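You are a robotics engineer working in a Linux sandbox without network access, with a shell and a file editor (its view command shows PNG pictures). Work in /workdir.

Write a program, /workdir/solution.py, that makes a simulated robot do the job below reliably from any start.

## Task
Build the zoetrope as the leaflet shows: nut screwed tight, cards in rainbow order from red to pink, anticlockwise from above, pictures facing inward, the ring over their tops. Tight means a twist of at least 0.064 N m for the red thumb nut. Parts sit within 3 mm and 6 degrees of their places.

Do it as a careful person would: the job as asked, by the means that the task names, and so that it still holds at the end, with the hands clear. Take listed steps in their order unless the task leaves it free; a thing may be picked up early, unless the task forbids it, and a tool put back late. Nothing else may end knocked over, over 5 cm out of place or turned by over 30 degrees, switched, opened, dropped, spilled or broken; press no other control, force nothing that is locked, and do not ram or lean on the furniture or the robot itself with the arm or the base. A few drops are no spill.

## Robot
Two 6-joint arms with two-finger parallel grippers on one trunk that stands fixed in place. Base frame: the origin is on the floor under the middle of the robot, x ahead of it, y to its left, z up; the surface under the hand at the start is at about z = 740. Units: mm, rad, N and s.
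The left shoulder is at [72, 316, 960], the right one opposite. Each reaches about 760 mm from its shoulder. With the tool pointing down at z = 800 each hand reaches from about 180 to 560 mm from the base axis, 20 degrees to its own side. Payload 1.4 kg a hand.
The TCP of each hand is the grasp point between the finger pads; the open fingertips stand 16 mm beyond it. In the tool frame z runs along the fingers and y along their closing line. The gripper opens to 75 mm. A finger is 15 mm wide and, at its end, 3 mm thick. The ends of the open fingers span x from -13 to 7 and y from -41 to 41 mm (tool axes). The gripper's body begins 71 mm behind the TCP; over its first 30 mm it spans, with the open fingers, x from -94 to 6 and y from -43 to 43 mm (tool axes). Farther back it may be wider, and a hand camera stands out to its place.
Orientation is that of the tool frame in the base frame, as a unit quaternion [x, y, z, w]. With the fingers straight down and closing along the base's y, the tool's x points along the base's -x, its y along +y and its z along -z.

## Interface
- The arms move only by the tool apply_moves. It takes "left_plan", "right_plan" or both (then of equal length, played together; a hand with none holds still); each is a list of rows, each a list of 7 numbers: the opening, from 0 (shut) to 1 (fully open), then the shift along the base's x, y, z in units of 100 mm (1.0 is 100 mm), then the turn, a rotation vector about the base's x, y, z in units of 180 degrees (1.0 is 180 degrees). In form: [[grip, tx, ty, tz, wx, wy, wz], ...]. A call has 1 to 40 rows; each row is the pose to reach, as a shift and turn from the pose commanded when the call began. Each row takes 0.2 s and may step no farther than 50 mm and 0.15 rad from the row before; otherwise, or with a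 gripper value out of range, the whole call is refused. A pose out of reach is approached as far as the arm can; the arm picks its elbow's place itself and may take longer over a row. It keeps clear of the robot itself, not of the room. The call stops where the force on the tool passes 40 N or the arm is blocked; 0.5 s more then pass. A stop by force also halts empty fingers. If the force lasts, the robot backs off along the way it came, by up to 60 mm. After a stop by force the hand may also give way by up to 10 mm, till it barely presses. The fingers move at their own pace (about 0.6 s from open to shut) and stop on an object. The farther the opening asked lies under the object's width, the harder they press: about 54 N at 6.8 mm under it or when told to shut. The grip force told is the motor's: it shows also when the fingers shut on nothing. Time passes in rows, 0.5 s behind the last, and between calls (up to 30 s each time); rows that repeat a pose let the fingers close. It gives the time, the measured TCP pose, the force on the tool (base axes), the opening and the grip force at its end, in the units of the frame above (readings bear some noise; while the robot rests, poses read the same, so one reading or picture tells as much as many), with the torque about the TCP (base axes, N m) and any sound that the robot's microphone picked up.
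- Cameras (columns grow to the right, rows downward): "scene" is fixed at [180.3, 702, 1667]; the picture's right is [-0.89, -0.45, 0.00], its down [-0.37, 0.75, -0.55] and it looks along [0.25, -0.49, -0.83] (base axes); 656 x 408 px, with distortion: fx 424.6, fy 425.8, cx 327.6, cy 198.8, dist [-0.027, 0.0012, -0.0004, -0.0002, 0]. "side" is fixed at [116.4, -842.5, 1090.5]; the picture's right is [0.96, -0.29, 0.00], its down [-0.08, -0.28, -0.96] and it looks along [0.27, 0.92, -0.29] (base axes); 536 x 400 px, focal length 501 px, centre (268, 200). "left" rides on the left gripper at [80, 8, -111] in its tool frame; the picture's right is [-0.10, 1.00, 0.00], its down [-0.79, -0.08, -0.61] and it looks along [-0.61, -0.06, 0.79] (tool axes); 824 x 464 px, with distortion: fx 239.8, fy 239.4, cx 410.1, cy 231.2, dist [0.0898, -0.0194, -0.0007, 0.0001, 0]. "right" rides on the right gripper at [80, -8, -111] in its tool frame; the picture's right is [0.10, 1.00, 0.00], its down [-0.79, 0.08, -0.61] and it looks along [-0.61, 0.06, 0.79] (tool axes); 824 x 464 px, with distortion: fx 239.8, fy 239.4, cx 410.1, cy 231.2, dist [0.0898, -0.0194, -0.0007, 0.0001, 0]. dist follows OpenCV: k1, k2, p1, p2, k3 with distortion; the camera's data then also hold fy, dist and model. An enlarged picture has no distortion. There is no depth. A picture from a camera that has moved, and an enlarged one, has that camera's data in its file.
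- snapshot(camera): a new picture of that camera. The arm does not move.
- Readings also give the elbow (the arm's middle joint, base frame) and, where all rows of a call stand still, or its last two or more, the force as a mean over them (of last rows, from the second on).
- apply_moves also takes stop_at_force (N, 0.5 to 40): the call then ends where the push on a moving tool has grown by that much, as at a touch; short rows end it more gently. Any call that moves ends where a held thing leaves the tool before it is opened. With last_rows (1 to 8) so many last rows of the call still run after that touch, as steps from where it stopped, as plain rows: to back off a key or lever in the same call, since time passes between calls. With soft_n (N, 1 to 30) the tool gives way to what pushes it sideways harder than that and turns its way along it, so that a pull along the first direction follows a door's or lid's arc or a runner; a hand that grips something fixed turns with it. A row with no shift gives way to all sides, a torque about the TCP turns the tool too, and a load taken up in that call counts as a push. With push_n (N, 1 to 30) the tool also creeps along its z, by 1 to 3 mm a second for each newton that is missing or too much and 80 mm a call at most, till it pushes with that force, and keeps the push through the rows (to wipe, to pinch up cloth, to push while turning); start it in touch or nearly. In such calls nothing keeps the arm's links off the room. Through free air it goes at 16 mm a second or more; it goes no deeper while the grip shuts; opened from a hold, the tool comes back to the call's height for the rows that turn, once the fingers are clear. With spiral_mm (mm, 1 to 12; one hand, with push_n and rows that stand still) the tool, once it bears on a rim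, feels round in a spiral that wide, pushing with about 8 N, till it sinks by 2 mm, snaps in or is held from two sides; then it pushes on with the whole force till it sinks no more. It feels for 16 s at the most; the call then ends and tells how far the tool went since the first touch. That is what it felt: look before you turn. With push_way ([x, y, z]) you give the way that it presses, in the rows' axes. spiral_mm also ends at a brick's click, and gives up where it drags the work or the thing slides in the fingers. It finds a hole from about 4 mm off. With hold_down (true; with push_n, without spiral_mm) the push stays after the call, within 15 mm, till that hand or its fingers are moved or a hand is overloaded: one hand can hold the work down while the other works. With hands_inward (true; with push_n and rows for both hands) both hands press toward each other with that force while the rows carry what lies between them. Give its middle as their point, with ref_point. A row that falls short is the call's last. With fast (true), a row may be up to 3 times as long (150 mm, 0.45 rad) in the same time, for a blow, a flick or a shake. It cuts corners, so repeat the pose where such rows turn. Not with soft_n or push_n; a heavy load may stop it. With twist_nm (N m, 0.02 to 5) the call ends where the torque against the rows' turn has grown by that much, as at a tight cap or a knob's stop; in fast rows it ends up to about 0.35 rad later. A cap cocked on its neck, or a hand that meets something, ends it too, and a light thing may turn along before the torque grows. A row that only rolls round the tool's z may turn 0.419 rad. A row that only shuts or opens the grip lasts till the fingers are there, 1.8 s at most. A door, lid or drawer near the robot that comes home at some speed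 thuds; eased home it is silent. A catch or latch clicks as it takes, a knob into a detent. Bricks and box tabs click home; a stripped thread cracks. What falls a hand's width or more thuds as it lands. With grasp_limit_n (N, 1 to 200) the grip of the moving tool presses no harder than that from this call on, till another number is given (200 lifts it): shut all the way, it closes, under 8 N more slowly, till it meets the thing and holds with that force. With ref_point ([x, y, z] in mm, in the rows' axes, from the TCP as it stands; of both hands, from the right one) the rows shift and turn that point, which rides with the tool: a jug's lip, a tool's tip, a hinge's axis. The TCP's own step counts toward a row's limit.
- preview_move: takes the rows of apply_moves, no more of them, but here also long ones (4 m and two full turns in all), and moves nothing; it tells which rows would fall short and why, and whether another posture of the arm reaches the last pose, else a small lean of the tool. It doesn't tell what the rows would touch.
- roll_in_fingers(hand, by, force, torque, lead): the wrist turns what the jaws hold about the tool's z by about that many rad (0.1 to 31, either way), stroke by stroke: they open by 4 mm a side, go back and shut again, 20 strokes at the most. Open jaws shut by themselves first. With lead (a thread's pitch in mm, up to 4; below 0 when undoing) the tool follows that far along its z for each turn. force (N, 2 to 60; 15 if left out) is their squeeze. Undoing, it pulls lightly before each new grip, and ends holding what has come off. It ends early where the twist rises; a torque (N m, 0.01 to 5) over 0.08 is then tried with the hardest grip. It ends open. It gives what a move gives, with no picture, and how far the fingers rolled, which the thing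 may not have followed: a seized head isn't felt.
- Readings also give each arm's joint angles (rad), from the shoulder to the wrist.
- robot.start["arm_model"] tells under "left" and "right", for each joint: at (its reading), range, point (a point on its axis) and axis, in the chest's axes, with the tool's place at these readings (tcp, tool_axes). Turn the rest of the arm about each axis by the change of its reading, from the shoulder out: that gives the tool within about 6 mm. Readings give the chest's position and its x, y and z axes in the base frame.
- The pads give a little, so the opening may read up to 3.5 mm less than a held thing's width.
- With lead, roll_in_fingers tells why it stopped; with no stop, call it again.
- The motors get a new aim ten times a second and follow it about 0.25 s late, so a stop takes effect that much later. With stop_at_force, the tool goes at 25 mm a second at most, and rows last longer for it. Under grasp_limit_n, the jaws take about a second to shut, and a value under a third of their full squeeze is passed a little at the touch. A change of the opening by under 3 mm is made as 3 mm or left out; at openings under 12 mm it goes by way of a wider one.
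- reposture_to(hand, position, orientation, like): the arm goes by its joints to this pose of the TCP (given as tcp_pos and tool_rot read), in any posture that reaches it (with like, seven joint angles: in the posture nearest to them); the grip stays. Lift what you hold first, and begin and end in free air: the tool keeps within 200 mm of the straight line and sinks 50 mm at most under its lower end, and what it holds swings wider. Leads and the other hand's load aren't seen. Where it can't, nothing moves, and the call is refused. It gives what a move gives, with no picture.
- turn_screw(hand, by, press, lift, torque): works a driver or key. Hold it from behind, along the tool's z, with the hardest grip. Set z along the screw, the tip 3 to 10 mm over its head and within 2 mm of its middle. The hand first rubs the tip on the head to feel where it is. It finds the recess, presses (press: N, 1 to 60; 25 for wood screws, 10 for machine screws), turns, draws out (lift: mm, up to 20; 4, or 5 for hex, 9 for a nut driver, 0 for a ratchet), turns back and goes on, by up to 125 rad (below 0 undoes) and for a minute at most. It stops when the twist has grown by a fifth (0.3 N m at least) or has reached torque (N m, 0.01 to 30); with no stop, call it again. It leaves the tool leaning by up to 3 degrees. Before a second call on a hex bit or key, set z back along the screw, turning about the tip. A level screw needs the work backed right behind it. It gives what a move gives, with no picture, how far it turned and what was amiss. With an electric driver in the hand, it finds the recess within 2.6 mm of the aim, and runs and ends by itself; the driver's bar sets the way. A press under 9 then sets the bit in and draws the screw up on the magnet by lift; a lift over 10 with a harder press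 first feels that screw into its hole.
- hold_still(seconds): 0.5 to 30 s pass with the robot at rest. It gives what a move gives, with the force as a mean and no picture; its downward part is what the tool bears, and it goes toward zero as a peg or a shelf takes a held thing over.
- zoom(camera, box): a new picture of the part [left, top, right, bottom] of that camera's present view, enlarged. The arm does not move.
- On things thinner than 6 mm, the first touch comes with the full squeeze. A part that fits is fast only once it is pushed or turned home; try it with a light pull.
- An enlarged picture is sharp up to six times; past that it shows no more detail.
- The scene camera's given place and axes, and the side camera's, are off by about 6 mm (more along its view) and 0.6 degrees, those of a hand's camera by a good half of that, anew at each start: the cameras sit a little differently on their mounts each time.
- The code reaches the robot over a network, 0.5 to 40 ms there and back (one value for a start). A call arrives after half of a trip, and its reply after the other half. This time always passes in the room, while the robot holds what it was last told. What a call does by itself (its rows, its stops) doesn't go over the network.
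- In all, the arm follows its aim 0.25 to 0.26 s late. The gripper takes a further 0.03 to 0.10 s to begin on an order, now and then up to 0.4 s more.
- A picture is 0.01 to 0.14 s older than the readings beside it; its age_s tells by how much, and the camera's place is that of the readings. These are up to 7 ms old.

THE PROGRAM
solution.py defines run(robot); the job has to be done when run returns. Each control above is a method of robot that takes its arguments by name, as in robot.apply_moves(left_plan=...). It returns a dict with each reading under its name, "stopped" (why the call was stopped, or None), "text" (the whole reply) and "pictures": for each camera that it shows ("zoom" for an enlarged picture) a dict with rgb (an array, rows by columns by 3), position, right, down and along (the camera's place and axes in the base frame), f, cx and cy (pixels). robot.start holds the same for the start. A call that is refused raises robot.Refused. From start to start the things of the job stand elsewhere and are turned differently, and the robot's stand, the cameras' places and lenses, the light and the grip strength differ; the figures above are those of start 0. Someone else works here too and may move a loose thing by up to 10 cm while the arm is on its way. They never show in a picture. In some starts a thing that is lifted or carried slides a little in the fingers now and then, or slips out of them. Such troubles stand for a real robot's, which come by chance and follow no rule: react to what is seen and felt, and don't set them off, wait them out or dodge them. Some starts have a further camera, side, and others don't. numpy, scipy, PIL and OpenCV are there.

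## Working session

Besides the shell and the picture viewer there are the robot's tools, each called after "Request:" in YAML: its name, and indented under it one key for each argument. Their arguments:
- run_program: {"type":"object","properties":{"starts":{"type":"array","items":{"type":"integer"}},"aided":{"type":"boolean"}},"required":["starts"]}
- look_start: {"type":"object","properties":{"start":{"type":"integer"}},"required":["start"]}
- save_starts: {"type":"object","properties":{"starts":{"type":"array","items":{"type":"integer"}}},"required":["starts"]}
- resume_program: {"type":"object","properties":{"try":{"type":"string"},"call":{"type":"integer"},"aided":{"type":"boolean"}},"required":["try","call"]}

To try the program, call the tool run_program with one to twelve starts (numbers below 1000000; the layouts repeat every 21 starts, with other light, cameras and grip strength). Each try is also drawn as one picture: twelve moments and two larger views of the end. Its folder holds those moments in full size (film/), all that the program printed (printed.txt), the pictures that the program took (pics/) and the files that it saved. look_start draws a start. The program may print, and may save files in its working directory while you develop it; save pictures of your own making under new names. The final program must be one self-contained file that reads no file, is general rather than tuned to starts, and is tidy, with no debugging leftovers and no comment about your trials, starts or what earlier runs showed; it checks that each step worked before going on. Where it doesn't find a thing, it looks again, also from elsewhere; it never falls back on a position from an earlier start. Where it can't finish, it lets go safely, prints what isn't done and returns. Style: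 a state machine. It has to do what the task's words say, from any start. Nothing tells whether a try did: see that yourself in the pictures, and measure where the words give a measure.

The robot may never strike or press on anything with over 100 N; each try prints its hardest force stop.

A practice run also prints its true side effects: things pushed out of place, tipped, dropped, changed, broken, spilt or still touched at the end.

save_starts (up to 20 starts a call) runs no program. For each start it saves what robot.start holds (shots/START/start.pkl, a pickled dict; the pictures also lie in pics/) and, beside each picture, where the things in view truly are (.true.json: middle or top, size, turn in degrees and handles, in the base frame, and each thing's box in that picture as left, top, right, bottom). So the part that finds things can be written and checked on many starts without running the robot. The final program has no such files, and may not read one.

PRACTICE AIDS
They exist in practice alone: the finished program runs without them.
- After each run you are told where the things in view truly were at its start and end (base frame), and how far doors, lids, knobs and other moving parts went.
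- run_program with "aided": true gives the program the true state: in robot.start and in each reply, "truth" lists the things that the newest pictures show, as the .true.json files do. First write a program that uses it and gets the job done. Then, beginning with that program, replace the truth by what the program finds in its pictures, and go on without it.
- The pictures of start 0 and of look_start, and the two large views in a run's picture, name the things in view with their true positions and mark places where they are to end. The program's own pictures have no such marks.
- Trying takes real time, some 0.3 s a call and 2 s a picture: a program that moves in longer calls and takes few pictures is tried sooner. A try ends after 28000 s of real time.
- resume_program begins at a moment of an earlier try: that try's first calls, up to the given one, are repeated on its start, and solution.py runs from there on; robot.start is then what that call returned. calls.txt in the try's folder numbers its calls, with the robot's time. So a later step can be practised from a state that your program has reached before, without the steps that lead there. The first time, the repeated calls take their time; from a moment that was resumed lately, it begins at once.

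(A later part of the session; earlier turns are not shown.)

Request:
run_program:
  starts: [144,145,146,147,148,149]

```text
start 144: the program ran to its end; ended at 1055 s after 794 calls; force stops 0; side effects: none; picture: runs/058_start144/film.png
truly, at the start (base frame, mm): spindle stand middle [677.0, 281.0, 797.0], turned 172.0 degrees; brass collar middle [528.0, 110.0, 746.0], turned -109.0 degrees; brass collar middle [403.0, 158.0, 746.0], turned 50.0 degrees; slotted turntable middle [668.0, 12.0, 760.0], turned -76.0 degrees; red picture card middle [417.0, 328.0, 788.0], turned 72.0 degrees; orange picture card middle [558.0, 403.0, 788.0], turned 88.0 degrees; yellow picture card middle [457.0, 454.0, 788.0], turned 72.0 degrees; green picture card middle [562.0, 535.0, 788.0], turned 88.0 degrees; teal picture card middle [556.0, 337.0, 788.0], turned 88.0 degrees; blue picture card middle [477.0, 517.0, 788.0], turned 72.0 degrees; purple picture card middle [560.0, 469.0, 788.0], turned 88.0 degrees; pink picture card middle [437.0, 391.0, 788.0], turned 72.0 degrees; black rim ring middle [548.0, -216.0, 748.0], turned -55.0 degrees; red thumb nut middle [474.0, -38.0, 747.0], turned -82.0 degrees; card rack middle [448.0, 422.0, 749.0], turned -108.0 degrees; card rack middle [560.0, 436.0, 749.0], turned -92.0 degrees
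truly, at the end (base frame, mm): spindle stand middle [417.0, 34.0, 797.0], turned 113.0 degrees; brass collar middle [417.0, 34.0, 838.0], turned -40.0 degrees; brass collar middle [417.0, 34.0, 786.0], turned 24.0 degrees; slotted turntable middle [417.0, 34.0, 812.0], turned 54.0 degrees; red picture card middle [351.0, 23.0, 838.0], turned -81.0 degrees; orange picture card middle [378.0, -21.0, 838.0], turned -36.0 degrees; yellow picture card middle [428.0, -33.0, 838.0], turned 9.0 degrees; green picture card middle [473.0, -6.0, 838.0], turned 54.0 degrees; teal picture card middle [485.0, 45.0, 838.0], turned 99.0 degrees; blue picture card middle [457.0, 89.0, 838.0], turned 144.0 degrees; purple picture card middle [407.0, 101.0, 838.0], turned -171.0 degrees; pink picture card middle [362.0, 74.0, 838.0], turned -126.0 degrees; black rim ring middle [418.0, 34.0, 877.0], turned -3.0 degrees; red thumb nut middle [417.0, 34.0, 852.0], turned 87.0 degrees; card rack middle [448.0, 422.0, 749.0], turned -108.0 degrees; card rack middle [561.0, 436.0, 749.0], turned -92.0 degrees
The zoetrope is built.

start 145: the program ran to its end; ended at 946 s after 718 calls; force stops 0; side effects: none; picture: runs/058_start145/film.png
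truly, at the start (base frame, mm): spindle stand middle [511.0, 108.0, 797.0], turned 98.0 degrees; brass collar middle [367.0, 19.0, 746.0], turned 50.0 degrees; brass collar middle [381.0, -100.0, 746.0], turned 145.0 degrees; slotted turntable middle [540.0, -134.0, 760.0], turned 8.0 degrees; red picture card middle [310.0, 205.0, 788.0], turned 83.0 degrees; orange picture card middle [490.0, 308.0, 788.0], turned 114.0 degrees; yellow picture card middle [326.0, 336.0, 788.0], turned 83.0 degrees; green picture card middle [437.0, 429.0, 788.0], turned 114.0 degrees; teal picture card middle [516.0, 247.0, 788.0], turned 114.0 degrees; blue picture card middle [333.0, 402.0, 788.0], turned 83.0 degrees; purple picture card middle [463.0, 368.0, 788.0], turned 114.0 degrees; pink picture card middle [318.0, 270.0, 788.0], turned 83.0 degrees; black rim ring middle [380.0, -342.0, 748.0], turned -73.0 degrees; red thumb nut middle [389.0, -210.0, 747.0], turned -17.0 degrees; card rack middle [323.0, 303.0, 749.0], turned -97.0 degrees; card rack middle [478.0, 339.0, 749.0], turned -66.0 degrees
truly, at the end (base frame, mm): spindle stand middle [382.0, 33.0, 797.0], turned 43.0 degrees; brass collar middle [382.0, 33.0, 786.0], turned 39.0 degrees; brass collar middle [382.0, 33.0, 838.0], turned -90.0 degrees; slotted turntable middle [382.0, 33.0, 812.0], turned 48.0 degrees; red picture card middle [433.0, -12.0, 838.0], turned 48.0 degrees; orange picture card middle [450.0, 37.0, 838.0], turned 93.0 degrees; yellow picture card middle [428.0, 84.0, 838.0], turned 138.0 degrees; green picture card middle [379.0, 101.0, 838.0], turned -177.0 degrees; teal picture card middle [332.0, 79.0, 838.0], turned -132.0 degrees; blue picture card middle [315.0, 30.0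, 838.0], turned -87.0 degrees; purple picture card middle [337.0, -17.0, 838.0], turned -42.0 degrees; pink picture card middle [386.0, -35.0, 838.0], turned 3.0 degrees; black rim ring middle [382.0, 32.0, 877.0], turned -58.0 degrees; red thumb nut middle [382.0, 33.0, 852.0], turned -64.0 degrees; card rack middle [323.0, 303.0, 749.0], turned -97.0 degrees; card rack middle [477.0, 338.0, 749.0], turned -67.0 degrees
The zoetrope is built.

start 146: the program ran to its end; ended at 1083 s after 796 calls; force stops 0; side effects: none; picture: runs/058_start146/film.png
truly, at the start (base frame, mm): spindle stand middle [487.0, 93.0, 797.0], turned -66.0 degrees; brass collar middle [622.0, 15.0, 746.0], turned 151.0 degrees; brass collar middle [347.0, 88.0, 746.0], turned -52.0 degrees; slotted turntable middle [542.0, -102.0, 760.0], turned 175.0 degrees; red picture card middle [419.0, 249.0, 788.0], turned 100.0 degrees; orange picture card middle [597.0, 313.0, 788.0], turned 114.0 degrees; yellow picture card middle [396.0, 379.0, 788.0], turned 100.0 degrees; green picture card middle [544.0, 434.0, 788.0], turned 114.0 degrees; teal picture card middle [623.0, 252.0, 788.0], turned 114.0 degrees; blue picture card middle [384.0, 444.0, 788.0], turned 100.0 degrees; purple picture card middle [570.0, 374.0, 788.0], turned 114.0 degrees; pink picture card middle [407.0, 314.0, 788.0], turned 100.0 degrees; black rim ring middle [489.0, -381.0, 748.0], turned 74.0 degrees; red thumb nut middle [334.0, -40.0, 747.0], turned -154.0 degrees; card rack middle [403.0, 347.0, 749.0], turned -80.0 degrees; card rack middle [585.0, 344.0, 749.0], turned -66.0 degrees
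truly, at the end (base frame, mm): spindle stand middle [366.0, 89.0, 797.0], turned -87.0 degrees; brass collar middle [366.0, 89.0, 838.0], turned -163.0 degrees; brass collar middle [366.0, 89.0, 786.0], turned -62.0 degrees; slotted turntable middle [366.0, 89.0, 812.0], turned -131.0 degrees; red picture card middle [417.0, 45.0, 838.0], turned 49.0 degrees; orange picture card middle [433.0, 95.0, 838.0], turned 94.0 degrees; yellow picture card middle [410.0, 141.0, 838.0], turned 139.0 degrees; green picture card middle [361.0, 157.0, 838.0], turned -176.0 degrees; teal picture card middle [314.0, 134.0, 838.0], turned -131.0 degrees; blue picture card middle [298.0, 85.0, 838.0], turned -86.0 degrees; purple picture card middle [321.0, 39.0, 838.0], turned -41.0 degrees; pink picture card middle [371.0, 23.0, 838.0], turned 4.0 degrees; black rim ring middle [366.0, 89.0, 877.0], turned 75.0 degrees; red thumb nut middle [366.0, 89.0, 852.0], turned -91.0 degrees; card rack middle [402.0, 347.0, 749.0], turned -80.0 degrees; card rack middle [571.0, 348.0, 749.0], turned -67.0 degrees
place_stand: the stand has slid in the fingers
The zoetrope is built.

start 147: the program ran to its end; ended at 924 s after 739 calls; force stops 0; side effects: none; picture: runs/058_start147/film.png
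truly, at the start (base frame, mm): spindle stand middle [438.0, 203.0, 797.0], turned 95.0 degrees; brass collar middle [349.0, 91.0, 746.0], turned 175.0 degrees; brass collar middle [573.0, 270.0, 746.0], turned 45.0 degrees; slotted turntable middle [531.0, -40.0, 760.0], turned -79.0 degrees; red picture card middle [380.0, 351.0, 788.0], turned 106.0 degrees; orange picture card middle [533.0, 417.0, 788.0], turned 98.0 degrees; yellow picture card middle [344.0, 478.0, 788.0], turned 106.0 degrees; green picture card middle [516.0, 547.0, 788.0], turned 98.0 degrees; teal picture card middle [542.0, 351.0, 788.0], turned 98.0 degrees; blue picture card middle [326.0, 541.0, 788.0], turned 106.0 degrees; purple picture card middle [524.0, 482.0, 788.0], turned 98.0 degrees; pink picture card middle [362.0, 414.0, 788.0], turned 106.0 degrees; black rim ring middle [381.0, -277.0, 748.0], turned 42.0 degrees; red thumb nut middle [542.0, 161.0, 747.0], turned 49.0 degrees; card rack middle [355.0, 446.0, 749.0], turned -74.0 degrees; card rack middle [530.0, 450.0, 749.0], turned -82.0 degrees
truly, at the end (base frame, mm): spindle stand middle [370.0, 85.0, 797.0], turned 63.0 degrees; brass collar middle [371.0, 85.0, 786.0], turned 167.0 degrees; brass collar middle [371.0, 85.0, 838.0], turned -1.0 degrees; slotted turntable middle [371.0, 85.0, 812.0], turned -73.0 degrees; red picture card middle [430.0, 53.0, 838.0], turned 62.0 degrees; orange picture card middle [435.0, 104.0, 838.0], turned 107.0 degrees; yellow picture card middle [403.0, 144.0, 838.0], turned 152.0 degrees; green picture card middle [351.0, 150.0, 838.0], turned -163.0 degrees; teal picture card middle [311.0, 118.0, 838.0], turned -118.0 degrees; blue picture card middle [306.0,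 66.0, 838.0], turned -73.0 degrees; purple picture card middle [338.0, 25.0, 838.0], turned -28.0 degrees; pink picture card middle [390.0, 20.0, 838.0], turned 17.0 degrees; black rim ring middle [371.0, 84.0, 877.0], turned 28.0 degrees; red thumb nut middle [370.0, 85.0, 852.0], turned -1.0 degrees; card rack middle [354.0, 446.0, 749.0], turned -74.0 degrees; rinsing cup middle [525.0, -660.0, 765.0], turned -90.0 degrees
The zoetrope is built.

start 148: the program ran to its end; ended at 1184 s after 989 calls; force stops 0; side effects: none; picture: runs/058_start148/film.png
truly, at the start (base frame, mm): spindle stand middle [552.0, 119.0, 797.0], turned 177.0 degrees; brass collar middle [624.0, -33.0, 746.0], turned -93.0 degrees; brass collar middle [414.0, 134.0, 746.0], turned -162.0 degrees; slotted turntable middle [481.0, -64.0, 760.0], turned -73.0 degrees; red picture card middle [347.0, 228.0, 788.0], turned 75.0 degrees; orange picture card middle [566.0, 310.0, 788.0], turned 119.0 degrees; yellow picture card middle [380.0, 356.0, 788.0], turned 75.0 degrees; green picture card middle [503.0, 426.0, 788.0], turned 119.0 degrees; teal picture card middle [598.0, 252.0, 788.0], turned 119.0 degrees; blue picture card middle [397.0, 420.0, 788.0], turned 75.0 degrees; purple picture card middle [535.0, 368.0, 788.0], turned 119.0 degrees; pink picture card middle [364.0, 292.0, 788.0], turned 75.0 degrees; black rim ring middle [420.0, -278.0, 748.0], turned -87.0 degrees; red thumb nut middle [335.0, 28.0, 747.0], turned -167.0 degrees; card rack middle [373.0, 324.0, 749.0], turned -105.0 degrees; card rack middle [552.0, 339.0, 749.0], turned -61.0 degrees
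truly, at the end (base frame, mm): spindle stand middle [381.0, -4.0, 797.0], turned 119.0 degrees; brass collar middle [381.0, -4.0, 838.0], turned 12.0 degrees; brass collar middle [381.0, -4.0, 786.0], turned 169.0 degrees; slotted turntable middle [381.0, -4.0, 812.0], turned 27.0 degrees; red picture card middle [402.0, 61.0, 838.0], turned 162.0 degrees; orange picture card middle [350.0, 57.0, 838.0], turned -153.0 degrees; yellow picture card middle [316.0, 17.0, 838.0], turned -108.0 degrees; green picture card middle [320.0, -34.0, 838.0], turned -63.0 degrees; teal picture card middle [360.0, -68.0, 838.0], turned -18.0 degrees; blue picture card middle [411.0, -64.0, 838.0], turned 27.0 degrees; purple picture card middle [446.0, -25.0, 838.0], turned 72.0 degrees; pink picture card middle [441.0, 27.0, 838.0], turned 117.0 degrees; black rim ring middle [381.0, -3.0, 877.0], turned -48.0 degrees; red thumb nut middle [381.0, -4.0, 852.0], turned 139.0 degrees; card rack middle [373.0, 324.0, 749.0], turned -105.0 degrees; card rack middle [552.0, 339.0, 749.0], turned -62.0 degrees
insert_card: the green card does not go into its slot
insert_card: the green card does not go into its slot
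The zoetrope is built.

start 149: the program ran to its end; ended at 858 s after 633 calls; force stops 0; side effects: none; picture: runs/058_start149/film.png
truly, at the start (base frame, mm): spindle stand middle [543.0, 139.0, 797.0], turned -139.0 degrees; brass collar middle [462.0, 300.0, 746.0], turned 103.0 degrees; brass collar middle [326.0, 187.0, 746.0], turned 147.0 degrees; slotted turntable middle [517.0, -122.0, 760.0], turned -99.0 degrees; red picture card middle [316.0, 268.0, 788.0], turned 96.0 degrees; orange picture card middle [585.0, 361.0, 788.0], turned 94.0 degrees; yellow picture card middle [302.0, 400.0, 788.0], turned 96.0 degrees; green picture card middle [576.0, 493.0, 788.0], turned 94.0 degrees; teal picture card middle [590.0, 296.0, 788.0], turned 94.0 degrees; blue picture card middle [294.0, 465.0, 788.0], turned 96.0 degrees; purple picture card middle [581.0, 427.0, 788.0], turned 94.0 degrees; pink picture card middle [309.0, 334.0, 788.0], turned 96.0 degrees; black rim ring middle [397.0, -369.0, 748.0], turned 84.0 degrees; red thumb nut middle [384.0, 130.0, 747.0], turned 161.0 degrees; card rack middle [307.0, 367.0, 749.0], turned -84.0 degrees; card rack middle [585.0, 394.0, 749.0], turned -86.0 degrees
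truly, at the end (base frame, mm): spindle stand middle [378.0, 30.0, 797.0], turned -179.0 degrees; brass collar middle [378.0, 30.0, 838.0], turned 11.0 degrees; brass collar middle [378.0, 29.0, 786.0], turned 110.0 degrees; slotted turntable middle [378.0, 30.0, 812.0], turned -127.0 degrees; red picture card middle [337.0, -25.0, 838.0], turned -37.0 degrees; orange picture card middle [387.0, -36.0, 838.0], turned 8.0 degrees; yellow picture card middle [433.0, -11.0, 838.0], turned 53.0 degrees; green picture card middle [444.0, 40.0, 838.0], turned 98.0 degrees; teal picture card middle [419.0, 84.0, 838.0], turned 143.0 degrees; blue picture card middle [369.0, 97.0, 838.0], turned -172.0 degrees; purple picture card middle [324.0, 71.0, 838.0], turned -127.0 degrees; pink picture card middle [311.0, 21.0, 838.0], turned -82.0 degrees; black rim ring middle [378.0, 29.0, 877.0], turned 123.0 degrees; red thumb nut middle [378.0, 30.0, 852.0], turned 110.0 degrees; card rack middle [306.0, 367.0, 749.0], turned -84.0 degrees; rinsing cup middle [525.0, -710.0, 765.0], turned -90.0 degrees
The zoetrope is built.
```

```bash
cd /workdir; python3 -c "
from PIL import Image, ImageDraw; import glob
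o=Image.new('RGB',(1600,1000))
for r,s in enumerate((147,149)):
    fs=sorted(glob.glob('runs/058_start%d/film/*.png'%s))
    for c,f in enumerate((fs[0],fs[-1])): o.paste(Image.open(f).convert('RGB').resize((800,500),Image.BICUBIC),(800*c,500*r))
o.save('tmp/cmp147.png')
o=Image.new('RGB',(1920,1600))
for i,d in enumerate(sorted(glob.glob('runs/05[78]_start*'))):
    im=Image.open(sorted(glob.glob(d+'/film/*.png'))[-1]).convert('RGB'); ImageDraw.Draw(im).text((5,5),d[-3:],fill=(255,255,0)); o.paste(im,(640*(i%3),400*(i//3)))
o.save('tmp/ends.png')"; cmp solution.py tmp/final_v13.py && cmp solution.py runs/058_start149/solution.py && echo same; grep -n "open(\|pickle\|truth\|import " solution.py; grep -n "print(" solution.py
```

```text
same
7:import collections
8:import contextlib
9:import functools
10:import itertools
11:import math
13:import cv2
14:import numpy as np
15:from scipy.optimize import linear_sum_assignment
16:from scipy.spatial import ConvexHull
2171:                print(f"{self.state}: {trouble}")
2289:        print(f"Not done: the step '{self.due()}' and those after it.")
2294:                print(f"give_up: {trouble}")
2303:        print("The zoetrope is built.")
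```

View /workdir/tmp/cmp147.png

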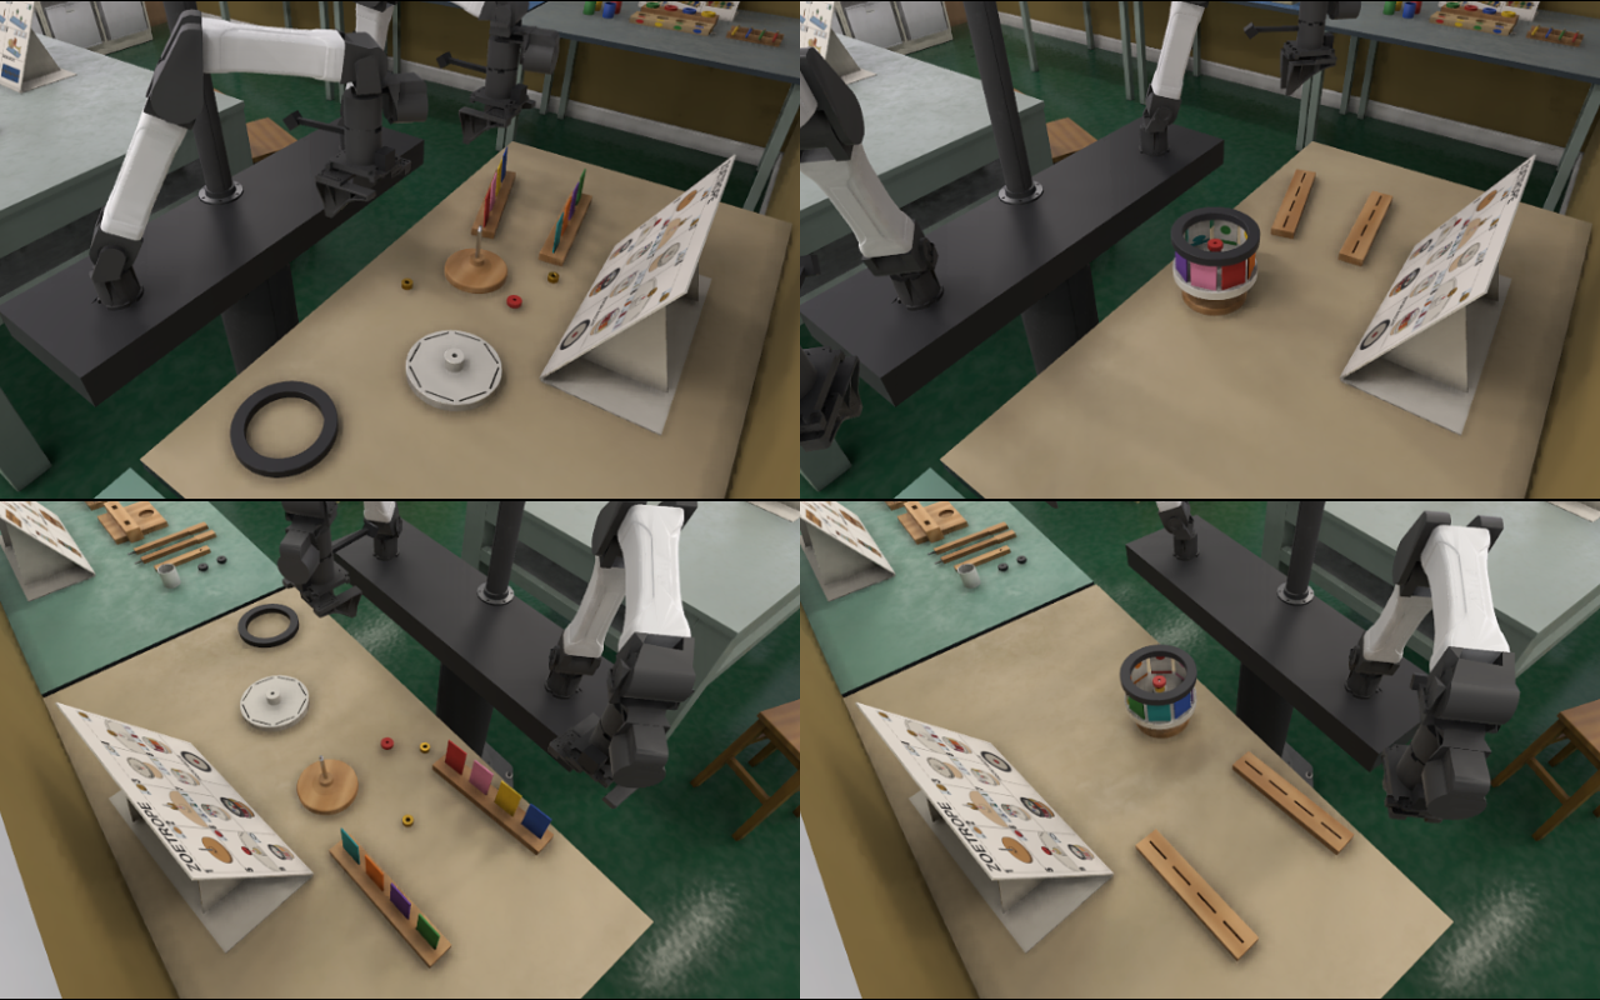

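View /workdir/tmp/ends.png

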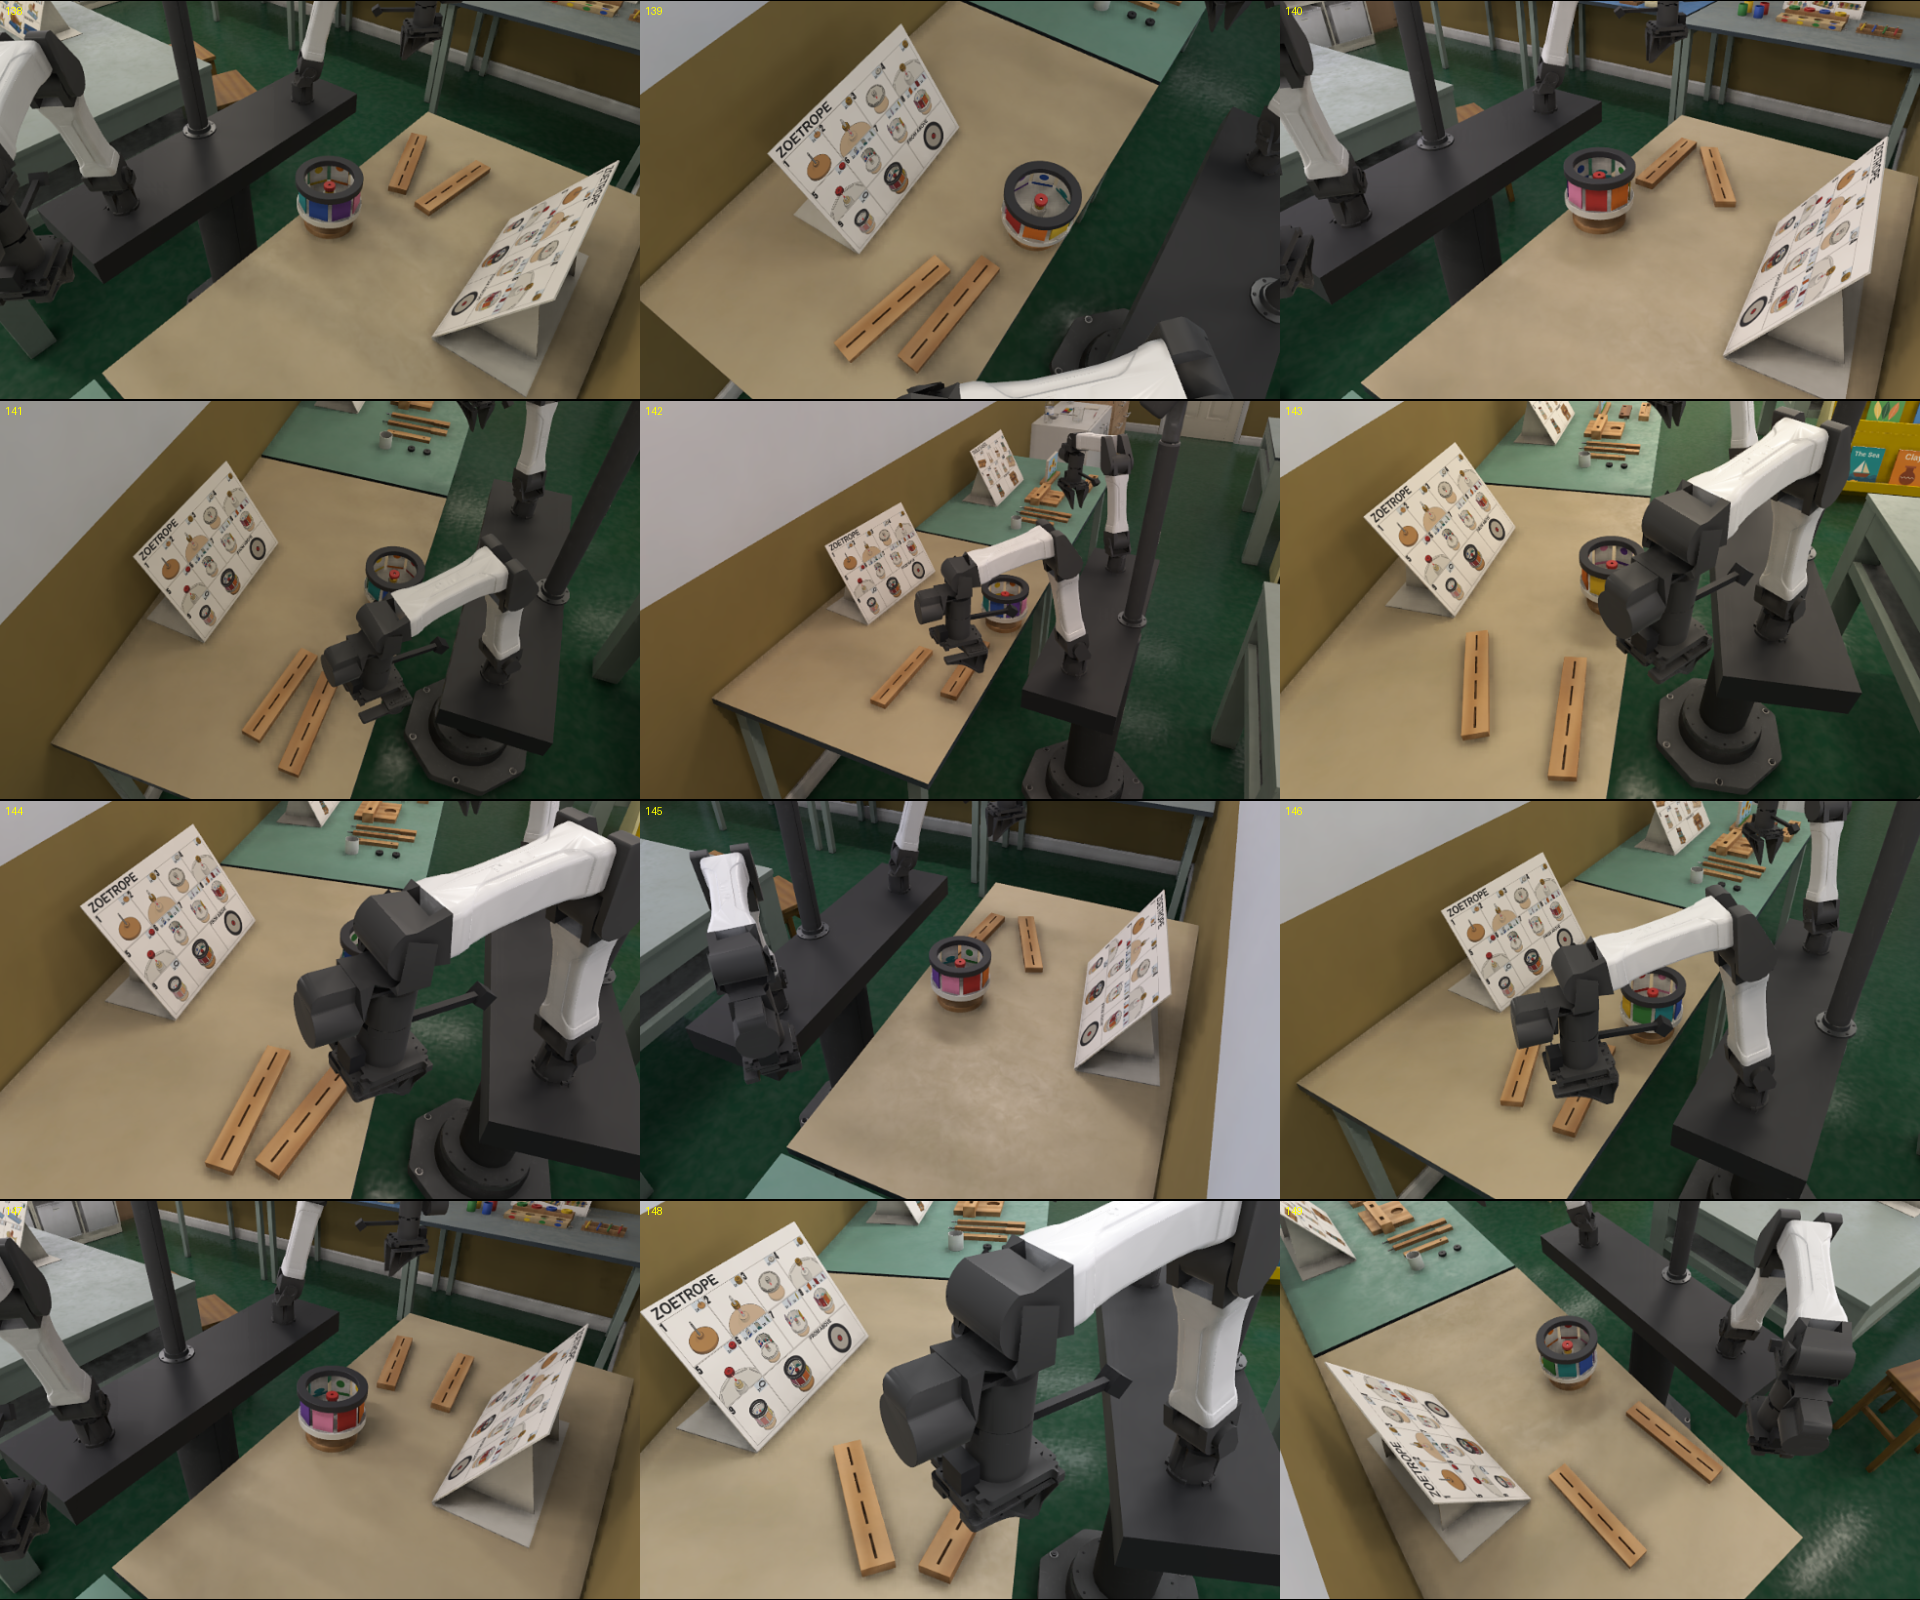

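```bash
cd /workdir && cmp solution.py tmp/final_v13.py && echo "same as validated v13" && python3 -m py_compile solution.py && echo compiles && wc -l solution.py && grep -nE "open\(|pickle|truth|np\.load|imread|imwrite|\.save\(" solution.py; ls -d */ | head -30
```

```text
same as validated v13
compiles
2769 solution.py
__pycache__/
dev/
pics/
runs/
shots/
src/
src_v1/
src_v10/
src_v11/
src_v12/
src_v13/
src_v2/
src_v3/
src_v4/
src_v5/
src_v6/
src_v7/
src_v8/
src_v9/
start0/
tmp/
```

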